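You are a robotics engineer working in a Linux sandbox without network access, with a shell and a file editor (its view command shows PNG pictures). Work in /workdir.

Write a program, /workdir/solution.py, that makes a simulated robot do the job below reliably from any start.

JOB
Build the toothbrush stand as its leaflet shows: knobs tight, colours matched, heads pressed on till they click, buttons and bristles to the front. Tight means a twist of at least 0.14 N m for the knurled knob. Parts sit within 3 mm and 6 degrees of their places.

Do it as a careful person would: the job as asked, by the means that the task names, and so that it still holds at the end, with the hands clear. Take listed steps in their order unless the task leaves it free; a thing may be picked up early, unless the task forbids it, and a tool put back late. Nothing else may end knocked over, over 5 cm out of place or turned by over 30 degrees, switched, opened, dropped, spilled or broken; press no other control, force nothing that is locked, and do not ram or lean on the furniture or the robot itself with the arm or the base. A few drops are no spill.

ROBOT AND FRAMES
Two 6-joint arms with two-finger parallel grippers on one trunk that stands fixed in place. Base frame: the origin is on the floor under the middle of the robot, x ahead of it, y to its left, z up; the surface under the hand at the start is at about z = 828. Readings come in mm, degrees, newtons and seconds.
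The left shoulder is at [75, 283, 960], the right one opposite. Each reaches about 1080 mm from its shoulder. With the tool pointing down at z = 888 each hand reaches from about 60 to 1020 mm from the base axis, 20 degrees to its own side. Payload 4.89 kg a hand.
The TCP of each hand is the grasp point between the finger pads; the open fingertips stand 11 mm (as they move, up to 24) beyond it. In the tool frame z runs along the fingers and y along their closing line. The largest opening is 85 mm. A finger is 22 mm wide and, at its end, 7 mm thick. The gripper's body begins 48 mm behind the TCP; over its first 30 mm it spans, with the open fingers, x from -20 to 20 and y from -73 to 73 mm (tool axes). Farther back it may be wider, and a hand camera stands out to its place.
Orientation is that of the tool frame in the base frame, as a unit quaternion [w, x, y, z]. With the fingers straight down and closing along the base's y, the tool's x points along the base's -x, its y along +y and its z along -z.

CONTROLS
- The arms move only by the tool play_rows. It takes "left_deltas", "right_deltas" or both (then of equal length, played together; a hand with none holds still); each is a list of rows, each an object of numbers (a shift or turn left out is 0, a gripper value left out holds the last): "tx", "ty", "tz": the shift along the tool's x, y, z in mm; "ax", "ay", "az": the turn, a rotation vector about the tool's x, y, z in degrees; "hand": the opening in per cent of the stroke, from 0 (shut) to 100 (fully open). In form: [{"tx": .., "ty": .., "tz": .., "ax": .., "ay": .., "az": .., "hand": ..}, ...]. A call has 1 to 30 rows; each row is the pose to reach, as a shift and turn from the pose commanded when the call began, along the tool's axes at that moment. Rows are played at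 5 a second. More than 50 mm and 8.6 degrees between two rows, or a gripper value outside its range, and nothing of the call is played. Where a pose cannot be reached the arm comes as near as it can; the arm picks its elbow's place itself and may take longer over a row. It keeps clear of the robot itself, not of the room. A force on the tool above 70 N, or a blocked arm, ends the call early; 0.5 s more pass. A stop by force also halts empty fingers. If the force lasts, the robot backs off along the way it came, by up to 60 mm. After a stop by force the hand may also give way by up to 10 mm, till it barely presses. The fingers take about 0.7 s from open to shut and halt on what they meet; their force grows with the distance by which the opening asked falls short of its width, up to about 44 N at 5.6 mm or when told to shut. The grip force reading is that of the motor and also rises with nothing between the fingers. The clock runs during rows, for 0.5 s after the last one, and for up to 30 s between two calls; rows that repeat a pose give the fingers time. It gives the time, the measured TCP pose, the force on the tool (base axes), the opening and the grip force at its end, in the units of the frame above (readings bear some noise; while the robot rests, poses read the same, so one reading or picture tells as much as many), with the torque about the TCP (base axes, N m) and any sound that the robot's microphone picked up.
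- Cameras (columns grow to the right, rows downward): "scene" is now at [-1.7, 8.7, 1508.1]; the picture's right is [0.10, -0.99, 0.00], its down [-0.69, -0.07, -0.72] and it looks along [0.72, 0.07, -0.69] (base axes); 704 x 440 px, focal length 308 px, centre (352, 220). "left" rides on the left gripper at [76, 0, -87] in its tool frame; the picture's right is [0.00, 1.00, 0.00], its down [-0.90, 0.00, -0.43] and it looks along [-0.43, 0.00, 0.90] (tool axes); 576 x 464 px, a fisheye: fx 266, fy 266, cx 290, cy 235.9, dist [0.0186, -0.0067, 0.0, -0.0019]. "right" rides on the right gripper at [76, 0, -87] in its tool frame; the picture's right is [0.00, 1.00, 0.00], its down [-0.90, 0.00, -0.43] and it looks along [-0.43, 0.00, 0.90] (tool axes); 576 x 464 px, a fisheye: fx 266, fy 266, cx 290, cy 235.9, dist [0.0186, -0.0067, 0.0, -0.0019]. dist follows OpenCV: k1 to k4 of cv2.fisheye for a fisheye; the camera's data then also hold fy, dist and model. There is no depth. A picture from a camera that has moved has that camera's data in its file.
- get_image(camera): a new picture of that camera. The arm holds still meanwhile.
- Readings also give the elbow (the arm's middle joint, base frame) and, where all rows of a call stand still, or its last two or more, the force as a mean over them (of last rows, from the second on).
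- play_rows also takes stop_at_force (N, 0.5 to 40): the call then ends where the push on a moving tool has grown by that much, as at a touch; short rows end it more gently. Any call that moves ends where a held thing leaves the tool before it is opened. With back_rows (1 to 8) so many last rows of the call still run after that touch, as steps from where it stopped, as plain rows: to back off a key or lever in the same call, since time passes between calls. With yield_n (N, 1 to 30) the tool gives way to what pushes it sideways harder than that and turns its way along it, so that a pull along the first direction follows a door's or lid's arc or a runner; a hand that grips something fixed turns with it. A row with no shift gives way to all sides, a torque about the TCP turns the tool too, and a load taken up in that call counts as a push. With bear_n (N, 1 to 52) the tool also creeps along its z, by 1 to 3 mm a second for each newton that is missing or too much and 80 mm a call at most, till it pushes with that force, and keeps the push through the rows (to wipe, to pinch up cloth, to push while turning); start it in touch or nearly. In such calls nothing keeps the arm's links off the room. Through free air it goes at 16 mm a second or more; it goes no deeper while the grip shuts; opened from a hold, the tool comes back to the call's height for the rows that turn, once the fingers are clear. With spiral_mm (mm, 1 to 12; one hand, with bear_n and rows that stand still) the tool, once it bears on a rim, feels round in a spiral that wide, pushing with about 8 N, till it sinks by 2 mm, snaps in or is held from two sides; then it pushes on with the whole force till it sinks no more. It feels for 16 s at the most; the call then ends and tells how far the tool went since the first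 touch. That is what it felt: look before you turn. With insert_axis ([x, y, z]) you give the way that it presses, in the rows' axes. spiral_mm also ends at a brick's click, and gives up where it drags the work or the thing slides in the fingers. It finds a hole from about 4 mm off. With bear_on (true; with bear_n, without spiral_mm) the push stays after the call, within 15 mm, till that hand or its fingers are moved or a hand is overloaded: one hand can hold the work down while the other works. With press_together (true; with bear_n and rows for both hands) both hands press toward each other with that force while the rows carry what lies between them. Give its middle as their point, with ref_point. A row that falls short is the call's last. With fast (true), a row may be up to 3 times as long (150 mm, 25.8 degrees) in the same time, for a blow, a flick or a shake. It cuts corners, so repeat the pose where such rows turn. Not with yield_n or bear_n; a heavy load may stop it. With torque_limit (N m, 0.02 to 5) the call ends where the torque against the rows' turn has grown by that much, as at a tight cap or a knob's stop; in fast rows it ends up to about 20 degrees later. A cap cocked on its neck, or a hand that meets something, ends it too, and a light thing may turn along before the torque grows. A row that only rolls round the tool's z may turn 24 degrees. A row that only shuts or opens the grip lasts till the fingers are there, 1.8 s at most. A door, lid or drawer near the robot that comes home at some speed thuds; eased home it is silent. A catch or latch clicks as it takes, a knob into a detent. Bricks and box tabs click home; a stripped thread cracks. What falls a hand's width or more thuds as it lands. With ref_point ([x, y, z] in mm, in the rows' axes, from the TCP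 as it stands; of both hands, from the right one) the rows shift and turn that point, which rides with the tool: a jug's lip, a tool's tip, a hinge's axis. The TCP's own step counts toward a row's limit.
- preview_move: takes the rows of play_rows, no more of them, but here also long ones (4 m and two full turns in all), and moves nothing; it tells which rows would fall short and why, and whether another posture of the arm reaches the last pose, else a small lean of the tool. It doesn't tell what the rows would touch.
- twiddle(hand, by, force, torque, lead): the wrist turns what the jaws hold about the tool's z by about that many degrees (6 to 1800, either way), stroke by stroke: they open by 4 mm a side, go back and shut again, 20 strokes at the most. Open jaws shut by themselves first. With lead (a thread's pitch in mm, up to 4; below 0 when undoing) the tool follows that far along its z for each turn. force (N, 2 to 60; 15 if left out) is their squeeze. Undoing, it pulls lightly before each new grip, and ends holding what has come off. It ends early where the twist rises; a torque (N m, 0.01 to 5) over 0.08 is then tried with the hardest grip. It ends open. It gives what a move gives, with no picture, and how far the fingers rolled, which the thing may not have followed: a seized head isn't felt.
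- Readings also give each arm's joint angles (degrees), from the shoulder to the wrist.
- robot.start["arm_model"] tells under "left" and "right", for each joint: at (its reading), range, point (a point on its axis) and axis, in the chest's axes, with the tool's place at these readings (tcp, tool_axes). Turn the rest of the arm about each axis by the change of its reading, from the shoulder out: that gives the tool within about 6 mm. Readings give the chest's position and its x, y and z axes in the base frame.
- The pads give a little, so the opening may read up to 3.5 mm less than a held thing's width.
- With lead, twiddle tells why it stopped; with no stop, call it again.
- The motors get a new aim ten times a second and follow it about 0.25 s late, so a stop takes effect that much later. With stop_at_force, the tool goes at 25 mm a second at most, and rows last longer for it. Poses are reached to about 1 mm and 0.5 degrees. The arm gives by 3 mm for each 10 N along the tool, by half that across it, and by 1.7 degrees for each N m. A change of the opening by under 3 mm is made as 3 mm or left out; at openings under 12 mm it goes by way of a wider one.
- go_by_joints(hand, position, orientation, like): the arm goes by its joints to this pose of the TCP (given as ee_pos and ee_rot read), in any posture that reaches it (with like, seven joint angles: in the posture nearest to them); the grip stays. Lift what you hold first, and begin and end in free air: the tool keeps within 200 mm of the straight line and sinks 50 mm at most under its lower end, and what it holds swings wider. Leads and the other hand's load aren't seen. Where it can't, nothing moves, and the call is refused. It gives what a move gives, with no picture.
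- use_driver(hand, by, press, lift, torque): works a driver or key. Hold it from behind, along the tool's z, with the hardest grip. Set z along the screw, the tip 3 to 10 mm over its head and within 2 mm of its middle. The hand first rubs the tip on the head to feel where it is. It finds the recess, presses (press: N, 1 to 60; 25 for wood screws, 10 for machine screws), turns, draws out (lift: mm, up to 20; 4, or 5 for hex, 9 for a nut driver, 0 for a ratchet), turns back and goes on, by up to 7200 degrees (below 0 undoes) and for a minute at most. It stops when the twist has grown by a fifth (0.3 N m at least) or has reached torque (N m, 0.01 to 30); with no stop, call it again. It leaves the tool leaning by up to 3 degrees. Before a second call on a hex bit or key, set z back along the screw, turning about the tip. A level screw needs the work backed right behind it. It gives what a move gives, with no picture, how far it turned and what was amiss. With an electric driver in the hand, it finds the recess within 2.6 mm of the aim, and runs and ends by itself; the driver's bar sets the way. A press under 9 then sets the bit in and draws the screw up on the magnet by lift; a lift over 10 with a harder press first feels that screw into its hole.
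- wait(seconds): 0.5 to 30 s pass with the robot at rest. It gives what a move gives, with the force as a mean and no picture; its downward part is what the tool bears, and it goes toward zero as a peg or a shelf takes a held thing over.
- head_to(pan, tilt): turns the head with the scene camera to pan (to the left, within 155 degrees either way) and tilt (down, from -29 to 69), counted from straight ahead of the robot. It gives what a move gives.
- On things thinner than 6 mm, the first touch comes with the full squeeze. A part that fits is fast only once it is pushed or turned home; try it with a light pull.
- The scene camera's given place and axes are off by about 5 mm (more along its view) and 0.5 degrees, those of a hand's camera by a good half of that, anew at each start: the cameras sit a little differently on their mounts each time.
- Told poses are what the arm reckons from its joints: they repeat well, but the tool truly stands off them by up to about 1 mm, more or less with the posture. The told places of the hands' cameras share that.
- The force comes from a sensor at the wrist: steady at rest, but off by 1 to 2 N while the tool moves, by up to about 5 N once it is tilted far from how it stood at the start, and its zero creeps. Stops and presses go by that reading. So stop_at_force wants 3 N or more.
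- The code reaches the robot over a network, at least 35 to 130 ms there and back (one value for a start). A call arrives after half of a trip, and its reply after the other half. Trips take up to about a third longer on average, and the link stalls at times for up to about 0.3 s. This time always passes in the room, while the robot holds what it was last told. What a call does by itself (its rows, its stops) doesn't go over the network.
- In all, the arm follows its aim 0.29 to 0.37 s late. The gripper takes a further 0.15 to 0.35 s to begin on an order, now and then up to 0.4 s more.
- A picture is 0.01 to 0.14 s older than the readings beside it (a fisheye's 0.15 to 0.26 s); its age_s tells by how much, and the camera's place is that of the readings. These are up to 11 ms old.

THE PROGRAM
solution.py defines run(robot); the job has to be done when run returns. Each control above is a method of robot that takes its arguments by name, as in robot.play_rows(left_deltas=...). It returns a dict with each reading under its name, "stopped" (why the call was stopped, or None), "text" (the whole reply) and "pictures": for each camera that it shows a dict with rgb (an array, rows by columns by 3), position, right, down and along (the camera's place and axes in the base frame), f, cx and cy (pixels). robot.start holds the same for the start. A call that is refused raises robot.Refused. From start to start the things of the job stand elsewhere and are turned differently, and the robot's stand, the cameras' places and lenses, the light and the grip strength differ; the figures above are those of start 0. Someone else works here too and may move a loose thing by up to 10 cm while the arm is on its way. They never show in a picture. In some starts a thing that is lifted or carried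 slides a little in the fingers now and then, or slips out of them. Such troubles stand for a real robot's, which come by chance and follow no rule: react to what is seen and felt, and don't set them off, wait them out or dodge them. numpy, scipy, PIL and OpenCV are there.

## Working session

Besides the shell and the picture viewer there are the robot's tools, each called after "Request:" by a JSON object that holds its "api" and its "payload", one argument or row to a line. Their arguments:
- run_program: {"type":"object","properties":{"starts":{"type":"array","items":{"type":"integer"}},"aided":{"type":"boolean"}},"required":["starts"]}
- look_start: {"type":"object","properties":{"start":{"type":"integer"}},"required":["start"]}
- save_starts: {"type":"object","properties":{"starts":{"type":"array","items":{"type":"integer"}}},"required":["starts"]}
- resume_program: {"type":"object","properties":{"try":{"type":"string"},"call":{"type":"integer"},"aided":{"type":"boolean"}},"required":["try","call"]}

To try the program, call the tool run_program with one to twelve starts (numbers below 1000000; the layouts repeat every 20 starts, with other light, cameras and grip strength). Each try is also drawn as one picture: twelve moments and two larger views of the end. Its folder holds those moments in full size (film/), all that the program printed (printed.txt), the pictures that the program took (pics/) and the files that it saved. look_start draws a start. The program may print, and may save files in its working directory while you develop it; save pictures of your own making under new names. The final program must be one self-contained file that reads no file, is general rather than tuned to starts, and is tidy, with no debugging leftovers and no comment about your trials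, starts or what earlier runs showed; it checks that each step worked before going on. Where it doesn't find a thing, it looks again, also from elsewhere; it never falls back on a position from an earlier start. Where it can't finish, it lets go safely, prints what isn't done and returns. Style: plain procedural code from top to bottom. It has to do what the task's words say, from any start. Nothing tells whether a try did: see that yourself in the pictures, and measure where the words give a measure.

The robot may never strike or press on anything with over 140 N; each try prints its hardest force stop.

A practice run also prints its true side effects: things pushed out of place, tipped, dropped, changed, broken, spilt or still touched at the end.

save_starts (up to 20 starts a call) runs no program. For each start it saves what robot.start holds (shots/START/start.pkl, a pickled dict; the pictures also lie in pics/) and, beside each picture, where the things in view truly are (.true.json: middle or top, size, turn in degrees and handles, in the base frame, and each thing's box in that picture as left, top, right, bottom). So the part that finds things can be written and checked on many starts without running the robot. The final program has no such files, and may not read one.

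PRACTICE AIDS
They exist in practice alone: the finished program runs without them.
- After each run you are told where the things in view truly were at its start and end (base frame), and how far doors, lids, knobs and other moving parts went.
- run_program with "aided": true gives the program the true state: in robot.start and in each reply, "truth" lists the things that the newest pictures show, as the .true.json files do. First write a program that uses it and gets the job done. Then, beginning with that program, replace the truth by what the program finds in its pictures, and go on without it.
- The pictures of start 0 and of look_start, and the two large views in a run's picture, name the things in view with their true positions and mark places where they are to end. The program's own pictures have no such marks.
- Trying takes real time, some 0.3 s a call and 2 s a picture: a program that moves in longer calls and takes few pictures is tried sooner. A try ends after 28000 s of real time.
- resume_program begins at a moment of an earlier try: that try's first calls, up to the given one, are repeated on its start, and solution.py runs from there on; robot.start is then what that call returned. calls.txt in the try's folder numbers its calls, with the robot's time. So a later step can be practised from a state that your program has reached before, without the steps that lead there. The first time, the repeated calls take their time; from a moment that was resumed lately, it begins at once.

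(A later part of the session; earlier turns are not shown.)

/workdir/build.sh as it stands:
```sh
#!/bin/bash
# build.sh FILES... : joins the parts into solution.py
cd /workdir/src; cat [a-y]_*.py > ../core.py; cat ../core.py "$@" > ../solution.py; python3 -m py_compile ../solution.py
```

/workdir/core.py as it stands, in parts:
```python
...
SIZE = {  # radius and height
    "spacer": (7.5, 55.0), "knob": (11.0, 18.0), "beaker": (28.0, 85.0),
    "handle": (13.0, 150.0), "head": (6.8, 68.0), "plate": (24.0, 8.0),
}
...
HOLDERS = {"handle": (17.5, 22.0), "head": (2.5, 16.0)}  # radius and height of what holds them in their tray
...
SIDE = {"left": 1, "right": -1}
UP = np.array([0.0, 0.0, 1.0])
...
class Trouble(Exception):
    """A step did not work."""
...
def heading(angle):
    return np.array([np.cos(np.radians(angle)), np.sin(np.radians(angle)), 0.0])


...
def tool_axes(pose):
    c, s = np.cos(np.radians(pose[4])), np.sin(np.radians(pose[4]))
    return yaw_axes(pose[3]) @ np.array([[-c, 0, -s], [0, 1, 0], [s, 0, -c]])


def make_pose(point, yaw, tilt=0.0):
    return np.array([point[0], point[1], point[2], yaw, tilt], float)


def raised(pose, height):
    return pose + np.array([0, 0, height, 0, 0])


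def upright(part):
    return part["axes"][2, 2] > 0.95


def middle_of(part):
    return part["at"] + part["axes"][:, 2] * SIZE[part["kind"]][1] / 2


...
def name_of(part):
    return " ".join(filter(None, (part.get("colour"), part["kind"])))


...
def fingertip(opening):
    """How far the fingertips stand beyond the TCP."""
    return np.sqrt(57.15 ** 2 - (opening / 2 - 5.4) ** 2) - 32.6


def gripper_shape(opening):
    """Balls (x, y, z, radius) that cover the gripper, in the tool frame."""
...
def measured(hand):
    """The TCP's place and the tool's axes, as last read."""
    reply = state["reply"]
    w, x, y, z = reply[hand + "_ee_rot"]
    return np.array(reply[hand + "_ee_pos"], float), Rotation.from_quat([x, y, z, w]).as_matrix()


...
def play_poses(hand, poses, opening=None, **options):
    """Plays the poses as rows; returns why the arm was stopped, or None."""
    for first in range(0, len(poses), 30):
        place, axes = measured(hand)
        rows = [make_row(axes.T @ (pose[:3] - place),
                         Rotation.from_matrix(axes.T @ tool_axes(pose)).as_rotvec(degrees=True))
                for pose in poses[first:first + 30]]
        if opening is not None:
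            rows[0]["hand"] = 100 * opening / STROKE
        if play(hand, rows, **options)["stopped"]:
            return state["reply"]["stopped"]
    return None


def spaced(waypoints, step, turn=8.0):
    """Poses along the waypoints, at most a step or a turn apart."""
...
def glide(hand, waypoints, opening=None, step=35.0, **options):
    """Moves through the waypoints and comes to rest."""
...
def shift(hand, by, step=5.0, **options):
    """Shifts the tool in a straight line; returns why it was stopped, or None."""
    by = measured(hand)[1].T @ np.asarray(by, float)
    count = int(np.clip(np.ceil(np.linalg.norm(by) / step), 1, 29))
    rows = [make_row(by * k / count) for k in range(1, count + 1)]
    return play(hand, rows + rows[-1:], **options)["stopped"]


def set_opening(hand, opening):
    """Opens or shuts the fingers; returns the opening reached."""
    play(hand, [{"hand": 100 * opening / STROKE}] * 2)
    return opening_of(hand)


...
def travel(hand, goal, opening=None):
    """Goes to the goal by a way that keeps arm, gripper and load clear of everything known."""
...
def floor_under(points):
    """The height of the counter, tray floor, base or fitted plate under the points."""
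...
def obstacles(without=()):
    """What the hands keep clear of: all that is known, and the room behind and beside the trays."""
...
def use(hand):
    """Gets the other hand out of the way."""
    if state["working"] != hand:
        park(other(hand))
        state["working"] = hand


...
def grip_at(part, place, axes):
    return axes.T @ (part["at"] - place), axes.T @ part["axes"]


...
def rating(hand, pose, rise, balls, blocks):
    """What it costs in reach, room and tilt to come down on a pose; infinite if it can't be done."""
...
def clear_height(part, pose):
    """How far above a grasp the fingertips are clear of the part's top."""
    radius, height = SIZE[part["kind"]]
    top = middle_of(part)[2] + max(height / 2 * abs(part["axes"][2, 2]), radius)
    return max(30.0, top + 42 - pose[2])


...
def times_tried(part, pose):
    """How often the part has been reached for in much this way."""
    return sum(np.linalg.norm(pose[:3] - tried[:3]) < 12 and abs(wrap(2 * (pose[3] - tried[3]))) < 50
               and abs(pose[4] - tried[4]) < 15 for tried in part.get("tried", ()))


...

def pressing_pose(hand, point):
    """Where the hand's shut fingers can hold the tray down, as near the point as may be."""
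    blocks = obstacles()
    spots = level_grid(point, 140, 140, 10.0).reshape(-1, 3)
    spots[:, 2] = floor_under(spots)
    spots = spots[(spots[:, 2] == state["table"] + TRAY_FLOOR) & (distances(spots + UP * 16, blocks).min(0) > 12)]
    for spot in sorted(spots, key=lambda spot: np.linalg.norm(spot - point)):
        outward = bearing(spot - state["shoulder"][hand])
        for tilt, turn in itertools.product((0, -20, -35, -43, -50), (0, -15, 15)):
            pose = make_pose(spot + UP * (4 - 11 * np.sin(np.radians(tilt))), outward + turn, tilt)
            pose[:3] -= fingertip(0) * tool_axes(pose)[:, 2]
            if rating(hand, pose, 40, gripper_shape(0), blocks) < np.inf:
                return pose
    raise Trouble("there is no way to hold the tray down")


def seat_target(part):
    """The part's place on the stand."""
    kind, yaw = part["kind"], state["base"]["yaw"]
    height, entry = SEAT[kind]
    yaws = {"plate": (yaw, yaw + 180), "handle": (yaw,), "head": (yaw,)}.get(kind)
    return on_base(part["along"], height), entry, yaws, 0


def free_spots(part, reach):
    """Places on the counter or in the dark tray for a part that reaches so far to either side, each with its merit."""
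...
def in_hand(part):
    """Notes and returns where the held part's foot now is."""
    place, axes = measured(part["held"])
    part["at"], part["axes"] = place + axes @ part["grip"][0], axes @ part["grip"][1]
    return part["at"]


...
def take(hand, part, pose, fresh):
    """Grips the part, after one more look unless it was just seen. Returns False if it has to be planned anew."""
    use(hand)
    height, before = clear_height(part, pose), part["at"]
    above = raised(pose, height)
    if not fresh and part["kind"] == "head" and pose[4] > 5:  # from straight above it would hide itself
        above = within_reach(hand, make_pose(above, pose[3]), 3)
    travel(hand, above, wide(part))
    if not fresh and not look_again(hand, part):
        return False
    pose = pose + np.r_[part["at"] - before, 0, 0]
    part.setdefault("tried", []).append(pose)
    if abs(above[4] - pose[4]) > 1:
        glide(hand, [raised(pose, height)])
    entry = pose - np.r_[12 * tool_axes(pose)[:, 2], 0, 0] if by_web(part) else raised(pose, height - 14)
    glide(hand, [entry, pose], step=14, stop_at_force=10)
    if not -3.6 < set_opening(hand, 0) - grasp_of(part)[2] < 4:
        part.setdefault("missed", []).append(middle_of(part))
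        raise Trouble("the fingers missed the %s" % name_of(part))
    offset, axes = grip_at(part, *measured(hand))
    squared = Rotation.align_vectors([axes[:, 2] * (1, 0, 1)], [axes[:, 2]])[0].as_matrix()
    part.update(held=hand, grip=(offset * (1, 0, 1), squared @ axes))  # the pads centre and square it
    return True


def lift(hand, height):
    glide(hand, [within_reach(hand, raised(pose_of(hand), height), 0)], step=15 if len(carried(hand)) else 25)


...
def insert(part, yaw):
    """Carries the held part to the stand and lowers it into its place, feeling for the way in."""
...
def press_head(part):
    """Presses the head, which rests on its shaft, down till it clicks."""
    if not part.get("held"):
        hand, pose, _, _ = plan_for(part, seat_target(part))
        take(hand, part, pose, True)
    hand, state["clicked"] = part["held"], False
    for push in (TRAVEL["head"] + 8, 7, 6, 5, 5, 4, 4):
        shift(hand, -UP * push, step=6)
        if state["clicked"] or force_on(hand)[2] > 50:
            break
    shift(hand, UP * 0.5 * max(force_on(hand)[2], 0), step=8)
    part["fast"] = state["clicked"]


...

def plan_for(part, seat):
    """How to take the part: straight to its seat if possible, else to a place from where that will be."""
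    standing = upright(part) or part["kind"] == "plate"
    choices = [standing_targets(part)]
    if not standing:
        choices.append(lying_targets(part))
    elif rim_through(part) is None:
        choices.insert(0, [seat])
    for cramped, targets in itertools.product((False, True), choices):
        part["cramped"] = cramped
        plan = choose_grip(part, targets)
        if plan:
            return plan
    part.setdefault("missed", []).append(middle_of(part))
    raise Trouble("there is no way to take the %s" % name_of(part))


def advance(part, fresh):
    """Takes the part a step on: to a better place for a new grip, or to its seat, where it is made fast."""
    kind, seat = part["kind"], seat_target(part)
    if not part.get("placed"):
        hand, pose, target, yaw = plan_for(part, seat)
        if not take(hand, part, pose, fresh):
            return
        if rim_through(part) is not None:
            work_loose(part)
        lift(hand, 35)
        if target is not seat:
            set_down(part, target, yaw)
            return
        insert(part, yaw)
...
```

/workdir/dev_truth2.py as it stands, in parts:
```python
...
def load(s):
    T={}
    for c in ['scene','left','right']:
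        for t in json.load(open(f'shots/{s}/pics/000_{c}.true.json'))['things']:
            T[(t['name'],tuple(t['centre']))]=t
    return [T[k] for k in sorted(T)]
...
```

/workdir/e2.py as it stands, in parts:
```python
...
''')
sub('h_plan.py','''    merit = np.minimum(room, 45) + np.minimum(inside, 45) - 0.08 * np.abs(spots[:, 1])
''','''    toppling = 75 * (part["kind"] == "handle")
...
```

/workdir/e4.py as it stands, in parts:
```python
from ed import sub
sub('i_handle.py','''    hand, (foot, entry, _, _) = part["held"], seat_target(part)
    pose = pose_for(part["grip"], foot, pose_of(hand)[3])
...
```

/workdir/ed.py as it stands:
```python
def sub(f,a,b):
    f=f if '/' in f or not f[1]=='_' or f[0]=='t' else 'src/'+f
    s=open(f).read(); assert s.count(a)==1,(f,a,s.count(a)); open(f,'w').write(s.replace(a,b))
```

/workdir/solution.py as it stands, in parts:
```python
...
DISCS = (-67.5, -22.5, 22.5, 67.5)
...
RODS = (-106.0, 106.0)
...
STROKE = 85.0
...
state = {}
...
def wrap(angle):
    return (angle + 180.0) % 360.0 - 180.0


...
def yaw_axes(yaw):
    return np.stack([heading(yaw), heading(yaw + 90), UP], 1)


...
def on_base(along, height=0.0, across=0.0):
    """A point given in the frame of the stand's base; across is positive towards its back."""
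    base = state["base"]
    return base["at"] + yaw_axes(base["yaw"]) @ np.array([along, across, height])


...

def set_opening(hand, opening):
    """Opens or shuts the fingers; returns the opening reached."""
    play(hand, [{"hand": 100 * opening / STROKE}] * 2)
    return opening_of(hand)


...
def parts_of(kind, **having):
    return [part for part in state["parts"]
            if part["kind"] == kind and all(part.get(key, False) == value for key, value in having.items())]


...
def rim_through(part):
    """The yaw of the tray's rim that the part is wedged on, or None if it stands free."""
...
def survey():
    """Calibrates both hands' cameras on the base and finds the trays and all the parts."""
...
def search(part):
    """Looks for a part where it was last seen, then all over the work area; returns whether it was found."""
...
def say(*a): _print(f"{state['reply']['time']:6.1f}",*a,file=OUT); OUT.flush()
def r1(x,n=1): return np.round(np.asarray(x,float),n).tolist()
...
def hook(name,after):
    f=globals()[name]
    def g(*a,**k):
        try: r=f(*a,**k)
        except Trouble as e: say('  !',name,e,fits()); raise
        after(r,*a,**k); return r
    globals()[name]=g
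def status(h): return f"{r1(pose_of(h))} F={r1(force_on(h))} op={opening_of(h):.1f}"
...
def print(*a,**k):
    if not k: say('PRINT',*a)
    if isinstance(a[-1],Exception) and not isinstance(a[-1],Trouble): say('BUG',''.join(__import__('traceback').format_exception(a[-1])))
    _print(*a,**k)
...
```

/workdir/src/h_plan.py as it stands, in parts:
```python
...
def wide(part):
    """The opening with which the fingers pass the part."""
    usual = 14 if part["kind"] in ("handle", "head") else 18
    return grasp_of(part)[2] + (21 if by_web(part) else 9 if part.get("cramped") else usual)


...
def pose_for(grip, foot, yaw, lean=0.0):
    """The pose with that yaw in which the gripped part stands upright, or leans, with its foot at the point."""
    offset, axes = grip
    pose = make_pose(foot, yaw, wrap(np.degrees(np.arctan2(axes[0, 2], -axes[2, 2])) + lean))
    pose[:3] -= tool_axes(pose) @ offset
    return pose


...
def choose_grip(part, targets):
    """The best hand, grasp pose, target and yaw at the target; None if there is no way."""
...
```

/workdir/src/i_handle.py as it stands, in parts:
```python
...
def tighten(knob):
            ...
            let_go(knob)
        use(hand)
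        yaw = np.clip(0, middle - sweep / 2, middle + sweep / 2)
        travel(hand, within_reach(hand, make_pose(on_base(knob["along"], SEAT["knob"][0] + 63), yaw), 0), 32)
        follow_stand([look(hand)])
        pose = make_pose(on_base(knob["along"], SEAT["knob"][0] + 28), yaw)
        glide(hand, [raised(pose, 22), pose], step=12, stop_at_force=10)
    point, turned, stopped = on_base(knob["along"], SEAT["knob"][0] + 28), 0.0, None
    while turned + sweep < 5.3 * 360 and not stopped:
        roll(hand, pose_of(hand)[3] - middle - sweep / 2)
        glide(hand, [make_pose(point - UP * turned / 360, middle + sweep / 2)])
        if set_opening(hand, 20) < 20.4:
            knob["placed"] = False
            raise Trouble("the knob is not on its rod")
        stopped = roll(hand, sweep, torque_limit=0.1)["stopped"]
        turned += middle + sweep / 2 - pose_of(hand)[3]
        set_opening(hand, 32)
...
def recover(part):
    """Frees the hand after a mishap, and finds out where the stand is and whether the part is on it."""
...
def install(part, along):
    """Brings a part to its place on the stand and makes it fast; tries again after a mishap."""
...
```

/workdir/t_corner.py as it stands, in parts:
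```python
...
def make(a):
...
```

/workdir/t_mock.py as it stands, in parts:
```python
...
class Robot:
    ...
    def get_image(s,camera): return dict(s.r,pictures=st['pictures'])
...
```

```bash
cd /workdir; cat > /tmp/e.py <<'EOF'
import sys; sys.path.insert(0,'/workdir')
from ed import sub
sub('h_plan.py','''def pressing_pose(hand, point):''','''def pinches(part):
    """Ways to pinch a part anyhow, be it askew, by its ends or by its top alone: cost, pose and width."""
    (radius, length), middle, axis = SIZE[part["kind"]], middle_of(part), part["axes"][:, 2]
    slim, floor = length > 3 * radius, floor_under(middle)
    for yaw, along in itertools.product(range(-170, 171, 10), (0, -0.3, 0.3) if slim else (0,)):
        cosine = abs(heading(yaw + 90) @ axis)
        sine = np.sqrt(1 - cosine ** 2) + 1e-6
        width = min((22 * cosine + 2 * radius) / sine, np.inf if along else length * cosine + 2 * radius * sine)
        if width > 76 or (slim and 0.55 < cosine < 0.98):
            continue
        for tilt, aside, depth in itertools.product((0, -20, 20, -38, 38), (0, -6, 6, -10, 10), (radius - 3, 1.5)):
            pose = make_pose(middle + along * length * axis + aside * heading(yaw), yaw, tilt)
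            pose[2] = max(pose[2] - depth, floor + 2 + 11 * abs(np.sin(np.radians(tilt))))
            pose[:3] -= fingertip(width) * tool_axes(pose)[:, 2]
            yield (abs(tilt) / 20 + abs(aside) / 4 + abs(along) + abs(yaw) / 200 + (depth < 2) + 4 * cosine * sine
                   + 3 * times_tried(part, pose)), pose, width


def choose_pinch(part):
    """The hand, the pose and the width for pinching a fallen part, and the pose for putting it down in the open."""
    blocks, middle = obstacles([part]), middle_of(part)
    spots = sorted(free_spots(part, SIZE[part["kind"]][1] / 2 * part["axes"][:, 2] * (1, 1, 0)), key=lambda spot: -spot[0])
    for (_, pose, width), hand in itertools.product(sorted(pinches(part), key=lambda pinch: pinch[0]), SIDE):
        if rating(hand, pose, 40, gripper_shape(width + 7), blocks) < np.inf:
            for _, spot in spots:
                goal = pose + np.r_[spot[:2] - middle[:2], spot[2] - floor_under(middle), 0, 0]
                if rating(hand, goal, 40, gripper_shape(width + 7), blocks) < np.inf:
                    return hand, pose, width, goal
    return None


def pressing_pose(hand, point):''')
sub('i_handle.py','''def plan_for(part, seat):
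    """How to take the part: straight to its seat if possible, else to a place from where that will be."""
''','''def move_clear(part):
    """Brings a fallen part that can't be gripped properly where it is out into the open."""
    low = part["kind"] == "knob" or (part["kind"] != "plate" and not upright(part))
    pinch = choose_pinch(part) if low else None
    part.setdefault("missed", []).append(middle_of(part))
    if pinch is None:
        raise Trouble("there is no way to take the %s" % name_of(part))
    hand, pose, width, goal = pinch
    use(hand)
    part.setdefault("tried", []).append(pose)
    travel(hand, raised(pose, clear_height(part, pose)), width + 7)
    glide(hand, [raised(pose, 30), pose], step=14, stop_at_force=10)
    if not (2.5 if part["kind"] in HOLDERS else 12) < set_opening(hand, 0) < width + 4:
        raise Trouble("the fingers missed the %s" % name_of(part))
    part.update(held=hand, grip=grip_at(part, *measured(hand)), fallen=True)
    lift(hand, 35)
    travel(hand, raised(goal, 22))
    shift(hand, -24 * UP, stop_at_force=4)
    in_hand(part)
    part.update(held=False, lost=True)
    set_opening(hand, width + 7)
    lift(hand, 60)


def plan_for(part, seat):
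    """How to take the part: straight to its seat if possible, else to a place from where that will be; or None."""
''')
sub('i_handle.py','''    part.setdefault("missed", []).append(middle_of(part))
    raise Trouble("there is no way to take the %s" % name_of(part))


def advance''','''    return None


def advance''')
sub('i_handle.py','''        hand, pose, target, yaw = plan_for(part, seat)
''','''        plan = plan_for(part, seat)
        if plan is None:
            move_clear(part)
            return
        hand, pose, target, yaw = plan
''')
sub('i_handle.py','''        hand, pose, _, _ = plan_for(part, seat_target(part))
        take(hand, part, pose, True)
''','''        plan = plan_for(part, seat_target(part))
        if plan is None:
            raise Trouble("there is no way to take the %s" % name_of(part))
        take(plan[0], part, plan[1], True)
''')
EOF
python /tmp/e.py; ./build.sh dev.txt >/dev/null
cat > t_pinch.py <<'EOF'
import core as C, numpy as np, sys, time, pickle, itertools, collections
from t_corner import make
from multiprocessing import Pool
def job(a):
    p,loc,d=make(a); t=time.time(); r=C.choose_pinch(p); t=round(time.time()-t,1)
    if r is None: return a,loc,d,'NONE',None,t
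    p['at']=p['at']+r[3][:3]-r[1][:3]
    return a,loc,d,'ok' if C.plan_for(p,C.seat_target(p)) else 'STILL',(r[0],r[1][3:].tolist(),round(r[2]),r[3][:2].round().tolist()),t
if __name__=='__main__':
    bad=pickle.load(open('bad.pkl','rb'))
    with Pool(2) as P: R=P.map(job,bad)
    for r in R:
        if r[3]!='ok' or r[5]>3: print(r)
    print(collections.Counter((r[0][1],r[0][2],r[3]) for r in R))
EOF
time python t_pinch.py; cat src/dev.txt | head -120
```

```text
((19, 'knob', 0, 79), [-108.0, 81.0], 99, 'NONE', None, 1.9)
((18, 'knob', 0, 98), [89.0, -82.0], 20, 'NONE', None, 2.7)
((16, 'knob', 0, 176), [-89.0, 83.0], 45, 'NONE', None, 2.0)
((18, 'knob', 0, 198), [81.0, -79.0], 120, 'NONE', None, 2.7)
((0, 'spacer', 2, 0), [95.0, 1.0], 22, 'NONE', None, 3.4)
((14, 'spacer', 2, 54), [-116.0, -54.0], 85, 'NONE', None, 2.2)
((13, 'head', 1, 33), [17.0, 78.0], 6, 'NONE', None, 3.1)
((9, 'head', 1, 49), [23.0, -21.0], 134, 'NONE', None, 6.7)
((1, 'handle', 1, 1), [-15.0, -16.0], 166, 'NONE', None, 3.4)
((4, 'handle', 1, 4), [4.0, -79.0], 177, 'NONE', None, 3.1)
((11, 'handle', 1, 11), [-28.0, -0.0], 13, 'NONE', None, 3.8)
((12, 'handle', 1, 12), [0.0, -10.0], 157, 'NONE', None, 4.7)
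((9, 'handle', 1, 29), [2.0, 4.0], 4, 'NONE', None, 3.6)
((15, 'handle', 1, 35), [16.0, -72.0], 1, 'ok', ('right', [-70.0, 20.0], 35, [586.0, -73.0]), 4.1)
((6, 'handle', 1, 46), [-31.0, -77.0], 180, 'NONE', None, 4.4)
((7, 'handle', 1, 47), [13.0, -74.0], 1, 'NONE', None, 4.7)
((13, 'handle', 1, 53), [-22.0, -77.0], 1, 'NONE', None, 4.7)
Counter({('knob', 2, 'ok'): 24, ('spacer', 2, 'ok'): 15, ('head', 1, 'ok'): 15, ('handle', 1, 'NONE'): 8, ('knob', 0, 'ok'): 5, ('handle', 1, 'ok'): 5, ('knob', 0, 'NONE'): 4, ('spacer', 2, 'NONE'): 2, ('head', 1, 'NONE'): 2})


import pickle,inspect as _insp,time as _time
OUT=open('out.txt','w'); KEPT=[]; FITS=[]
def say(*a): _print(f"{state['reply']['time']:6.1f}",*a,file=OUT); OUT.flush()
def r1(x,n=1): return np.round(np.asarray(x,float),n).tolist()
def dump(): pickle.dump(dict(views=KEPT,truth=state['robot'].start.get('truth'),mount=state['mount'],trays=state['trays'],table=state['table'],edge=state.get('edge'),holders=state['holders']),open('data.pkl','wb'))
def look(camera):
    r=state["robot"].get_image(camera=camera); picture=r["pictures"][camera]; state['LT']=r.get('truth')
    v=make_view(picture) if camera == "scene" else hand_view(camera, picture)
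    k={a:b for a,b in v.items() if a not in('rgb','free')}
    k.update(png=cv2.imencode('.png',picture['rgb'],[cv2.IMWRITE_PNG_COMPRESSION,1])[1],free=np.packbits(v['free']>0),truth=r.get('truth'),hand=camera,time=state['reply']['time'],
             tag='/'.join(f.function for f in _insp.stack(0)[1:3]),part=state.get('DEVPART'),parts=pickle.loads(pickle.dumps(state['parts'])),base=dict(state.get('base',{})))
    KEPT.append(k); return v
def true_of(part):
    c=[t for t in (state.get('LT') or []) if part['kind'] in t['name'] and part.get('colour','') in t['name'] and 'tray' not in t['name']]
    if not c or 'at' not in part: return ''
    mid=part['at']+part['axes'][:,2]*SIZE[part['kind']][1]/2
    t=min(c,key=lambda t:np.linalg.norm(t['centre']-mid))
    return f"err {r1(mid-t['centre'])} yaw {wrap(yaw_of(part)-t['yaw']):.1f} lean {np.degrees(np.arccos(min(1,part['axes'][2,2]))):.1f}/{t['tilt']}"
def fits():
    s=' '.join(f'{a:.2f}({b})' for a,b in (FITS if len(FITS)<7 else FITS[:3]+FITS[-3:])); FITS.clear(); return s
def hook(name,after):
    f=globals()[name]
    def g(*a,**k):
        try: r=f(*a,**k)
        except Trouble as e: say('  !',name,e,fits()); raise
        after(r,*a,**k); return r
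    globals()[name]=g
def status(h): return f"{r1(pose_of(h))} F={r1(force_on(h))} op={opening_of(h):.1f}"
def _call(r,name,**k):
    extra=[l for l in r['text'].split('\n') if l and not any(l.startswith(p) for p in('time','left_','right_','chest','head ','truth','left joints allow','right joints allow'))]
    extra=[l for l in extra if 'changed by as much as was asked' not in l]
    if extra: say('    >',name,extra)
    if name=='twiddle': say('    twiddled',status(k['hand']),r[k['hand']+'_ft_torque'])
hook('call',_call)
LAST=[None]
hook('fit_outline',lambda r,*a,**k:(FITS.append((r[2],r[3])),LAST.__setitem__(0,r[0])))
hook('fit_mount',lambda r,h,v:(FITS.clear(),say('mount',h,r,r1(state['mount'][h],2),r1(state['base']['at']),round(state['base']['yaw'],2))))
hook('spot_tray',lambda r,*a:say('tray',r and (r1(r['at']),r['yaw'])))
hook('find_upright',lambda r,v,p,*a:say(' find',name_of(p),r,r1(p.get('at',0)),true_of(p),fits(),f'v{len(KEPT)-1}'))
hook('measure_grip',lambda r,v,p:say(' grip',r1(p['grip'][0]),true_of(p),fits(),f'v{len(KEPT)-1}'))
hook('follow_stand',lambda r,*a:say(' stand',r,r1(state['base']['at']),round(state['base']['yaw'],2),fits()))
hook('inspect',lambda r,v,p:say(' inspect',name_of(p),p['placed'],p['done'],r1(p['at']-seat_target(p)[0]),true_of(p),'z',round(LAST[0][2]-seat_target(p)[0][2],1),fits(),f'v{len(KEPT)-1}'))
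hook('aim',lambda r,v,p:p['kind']=='head' and say(' aim',r1(r-seat_target(p)[0]),fits()))
hook('find_lying',lambda r,v,p,*a:say(' lying',name_of(p),r,r1(p.get('at',0)),r1(p['axes'][:,2],2) if r else '',true_of(p),fits(),f'v{len(KEPT)-1}'))
hook('examine',lambda r,p:say(' examined',r,true_of(p),r1(p['axes'][:,2],2)))
hook('choose_grip',lambda r,p,t:say(' plan',r and (r[0],r1(r[1],0),round(r[3]),r1(r[2][0],0),r[2][3])))
hook('poise',lambda r,p,f,*a:say(' poise miss',r1(f-in_hand(p)),status(p['held'])))
hook('feel_down',lambda r,p,l,f:say(' down',f,'N left',round(r,1),status(p['held'])))
hook('take',lambda r,h,*a:say(' took',r,status(h)))
hook('roll',lambda r,h,by,**k:k and say('  roll',round(by),status(h),r[h+'_ft_torque'],r[h+'_gripper_force']))
hook('press_head',lambda r,p:say(' pressed',status(p['held'])))
hook('label_yaw',lambda r,v,p:(FITS.clear(),say(' label',None if r is None else round(wrap(r-state['base']['yaw']),1),true_of(dict(p,axes=yaw_axes(r or 0))),f'v{len(KEPT)-1}')))
hook('bristle_yaw',lambda r,v,p:say(' facing',r,true_of(dict(p,axes=yaw_axes(r or 0)))))
hook('travel',lambda r,*a,**k:None)
_print=print
def print(*a,**k):
    if not k: say('PRINT',*a)
    if isinstance(a[-1],Exception) and not isinstance(a[-1],Trouble): say('BUG',''.join(__import__('traceback').format_exception(a[-1])))
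    _print(*a,**k)
_install=install
def install(part,along):
    state['DEVPART']=[p is part for p in state['parts']].index(True); say('INSTALL',name_of(part),along,f'cpu {_time.process_time():.0f}'); _install(part,along); dump()
_recover=recover
def recover(part): say('RECOVER',status(state['working'])); _recover(part)
_run=run
def run(robot):
    try: _run(robot); say('END')
    finally: dump()
real	2m22.289s
user	4m9.605s
sys	0m1.706s
```

```bash
cd /workdir; cat > /tmp/e.py <<'EOF'
import sys; sys.path.insert(0,'/workdir')
from ed import sub
sub('h_plan.py','''by its top alone: cost, pose and width."""''','''by its top alone: cost, pose and opening."""''')
sub('h_plan.py','''            yield (abs(tilt) / 20 + abs(aside) / 4 + abs(along) + abs(yaw) / 200 + (depth < 2) + 4 * cosine * sine
                   + 3 * times_tried(part, pose)), pose, width
''','''            cost = abs(tilt) / 20 + abs(aside) / 4 + abs(along) + abs(yaw) / 200 + (depth < 2) + 4 * cosine * sine
            for margin, risk in ((14, 0), (7, 1.5)):
                yield cost + risk + 3 * times_tried(part, pose), pose, min(width + margin, STROKE)
''')
sub('h_plan.py','''    """The hand, the pose and the width for pinching''','''    """The hand, the pose and the opening for pinching''')
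sub('h_plan.py','''    for (_, pose, width), hand in itertools.product(sorted(pinches(part), key=lambda pinch: pinch[0]), SIDE):
        if rating(hand, pose, 40, gripper_shape(width + 7), blocks) < np.inf:''','''    for (_, pose, opening), hand in itertools.product(sorted(pinches(part), key=lambda pinch: pinch[0]), SIDE):
        if rating(hand, pose, 40, gripper_shape(opening), blocks) < np.inf:''')
sub('h_plan.py','''                if rating(hand, goal, 40, gripper_shape(width + 7), blocks) < np.inf:
                    return hand, pose, width, goal''','''                if rating(hand, goal, 40, gripper_shape(opening), blocks) < np.inf:
                    return hand, pose, opening, goal''')
sub('i_handle.py','hand, pose, width, goal = pinch','hand, pose, opening, goal = pinch')
sub('i_handle.py','clear_height(part, pose)), width + 7)','clear_height(part, pose)), opening)')
sub('i_handle.py','set_opening(hand, 0) < width + 4:','set_opening(hand, 0) < opening - 2:')
sub('i_handle.py','    set_opening(hand, width + 7)\n','    set_opening(hand, opening)\n')
EOF
python /tmp/e.py
python - <<'EOF'
s=open('/workdir/src/dev.txt').read()
s=s.replace("hook('poise',","hook('choose_pinch',lambda r,p:say(' PINCH',r and (r[0],r1(r[1],0),round(r[2]),r1(r[3],0)),r1(p['axes'][:,2],2)))\nhook('move_clear',lambda r,p:say(' moved clear',r1(middle_of(p))))\nhook('set_opening',lambda r,h,o:o==0 and _insp.stack(0)[2].function=='move_clear' and say(' pinched',status(h)))\nhook('poise',")
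open('/workdir/src/dev.txt','w').write(s)
EOF
cat > src/z_pin.py <<'EOF'

RNG=np.random.default_rng(int(_time.time()*1000)%100000)
def drop_at(part,loc,way):
    hand0='right' if part['kind'] in HOLDERS else 'left'
    tr=state['trays'][hand0]; r,L=SIZE[part['kind']]; spot=tr['at']+yaw_axes(tr['yaw'])@np.r_[loc,4]
    for h in (16,24,34,46):
        T=[(spot+UP*(r+h)-heading(w)*L/2,15.,(wrap(w+90-lean),),lean) for w in tr['yaw']+way+np.array([0,180,20,-20,160,200,45,-45,135,225]) for lean in (-90,90)]
        plan=choose_grip(part,T)
        if plan: break
    else: return say('no drop plan')
    hand,pose,target,yaw=plan
    if not take(hand,part,pose,False): return
    lift(hand,35); travel(hand,pose_for(part['grip'],target[0],yaw,target[3])); in_hand(part)
    part.update(held=False,lost=True,fallen=True,devforce=True); set_opening(hand,wide(part)); lift(hand,70)
    q=state['robot'].get_image(camera=hand)
    say('DROPPED',name_of(part),[(r1((t['centre']-tr['at'])@yaw_axes(tr['yaw']),0),t['yaw'],t['tilt']) for t in q.get('truth',[]) if part['kind'] in t['name'] and part.get('colour','') in t['name']])
_plan_for=plan_for
def plan_for(part,seat):
    r=_plan_for(part,seat); say(' plan_for',r is not None)
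    return None if part.pop('devforce',False) else r
_call2=call
def call(name,**k):
    return {'text':'torque asked'} if name=='twiddle' else _call2(name,**k)
def build():
    survey()
    rods = sorted(RODS, key=lambda along: -on_base(along)[1])
    for kind, places in (("spacer", rods), ("plate", [0.0]), ("knob", rods)):
        for along, part in zip(places, sorted(parts_of(kind), key=awkwardness)):
            part['along']=along; state['DEVPART']=[p is part for p in state['parts']].index(True)
            try:
                if kind=='spacer' and rim_through(part) is None: drop_at(part,(RNG.uniform(-50,20),RNG.choice([26,-82])),0)
                if kind=='knob': drop_at(part,[(-52,62),(95,62),(0,81),(52,55),(-20,-81),(-110,20)][RNG.integers(6)],RNG.uniform(0,180))
            except Trouble as e: say('drop failed',e); recover(part)
            install(part, along)
            if not part.get('placed'): return
    for along,colour in list(zip(DISCS, state["base"]["colours"]))[:2]:
        part=parts_of('head',colour=colour)[0]; part['along']=along; state['DEVPART']=[p is part for p in state['parts']].index(True)
        try:
            drop_at(part,(RNG.uniform(-70,70),RNG.choice([-80,-75,20])),RNG.uniform(-20,20))
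            if search(part): plan_for(part,seat_target(part)); move_clear(part); search(part); say('after',_plan_for(part,seat_target(part)) is not None)
        except Trouble as e: say('head failed',e); recover(part)
EOF
./build.sh dev.txt z_pin.py && sed -i "s/turned + sweep < 5.3 \* 360/turned < 300/" solution.py; python -c "import solution"; rm -f out.txt
```

```text
(no output)
```

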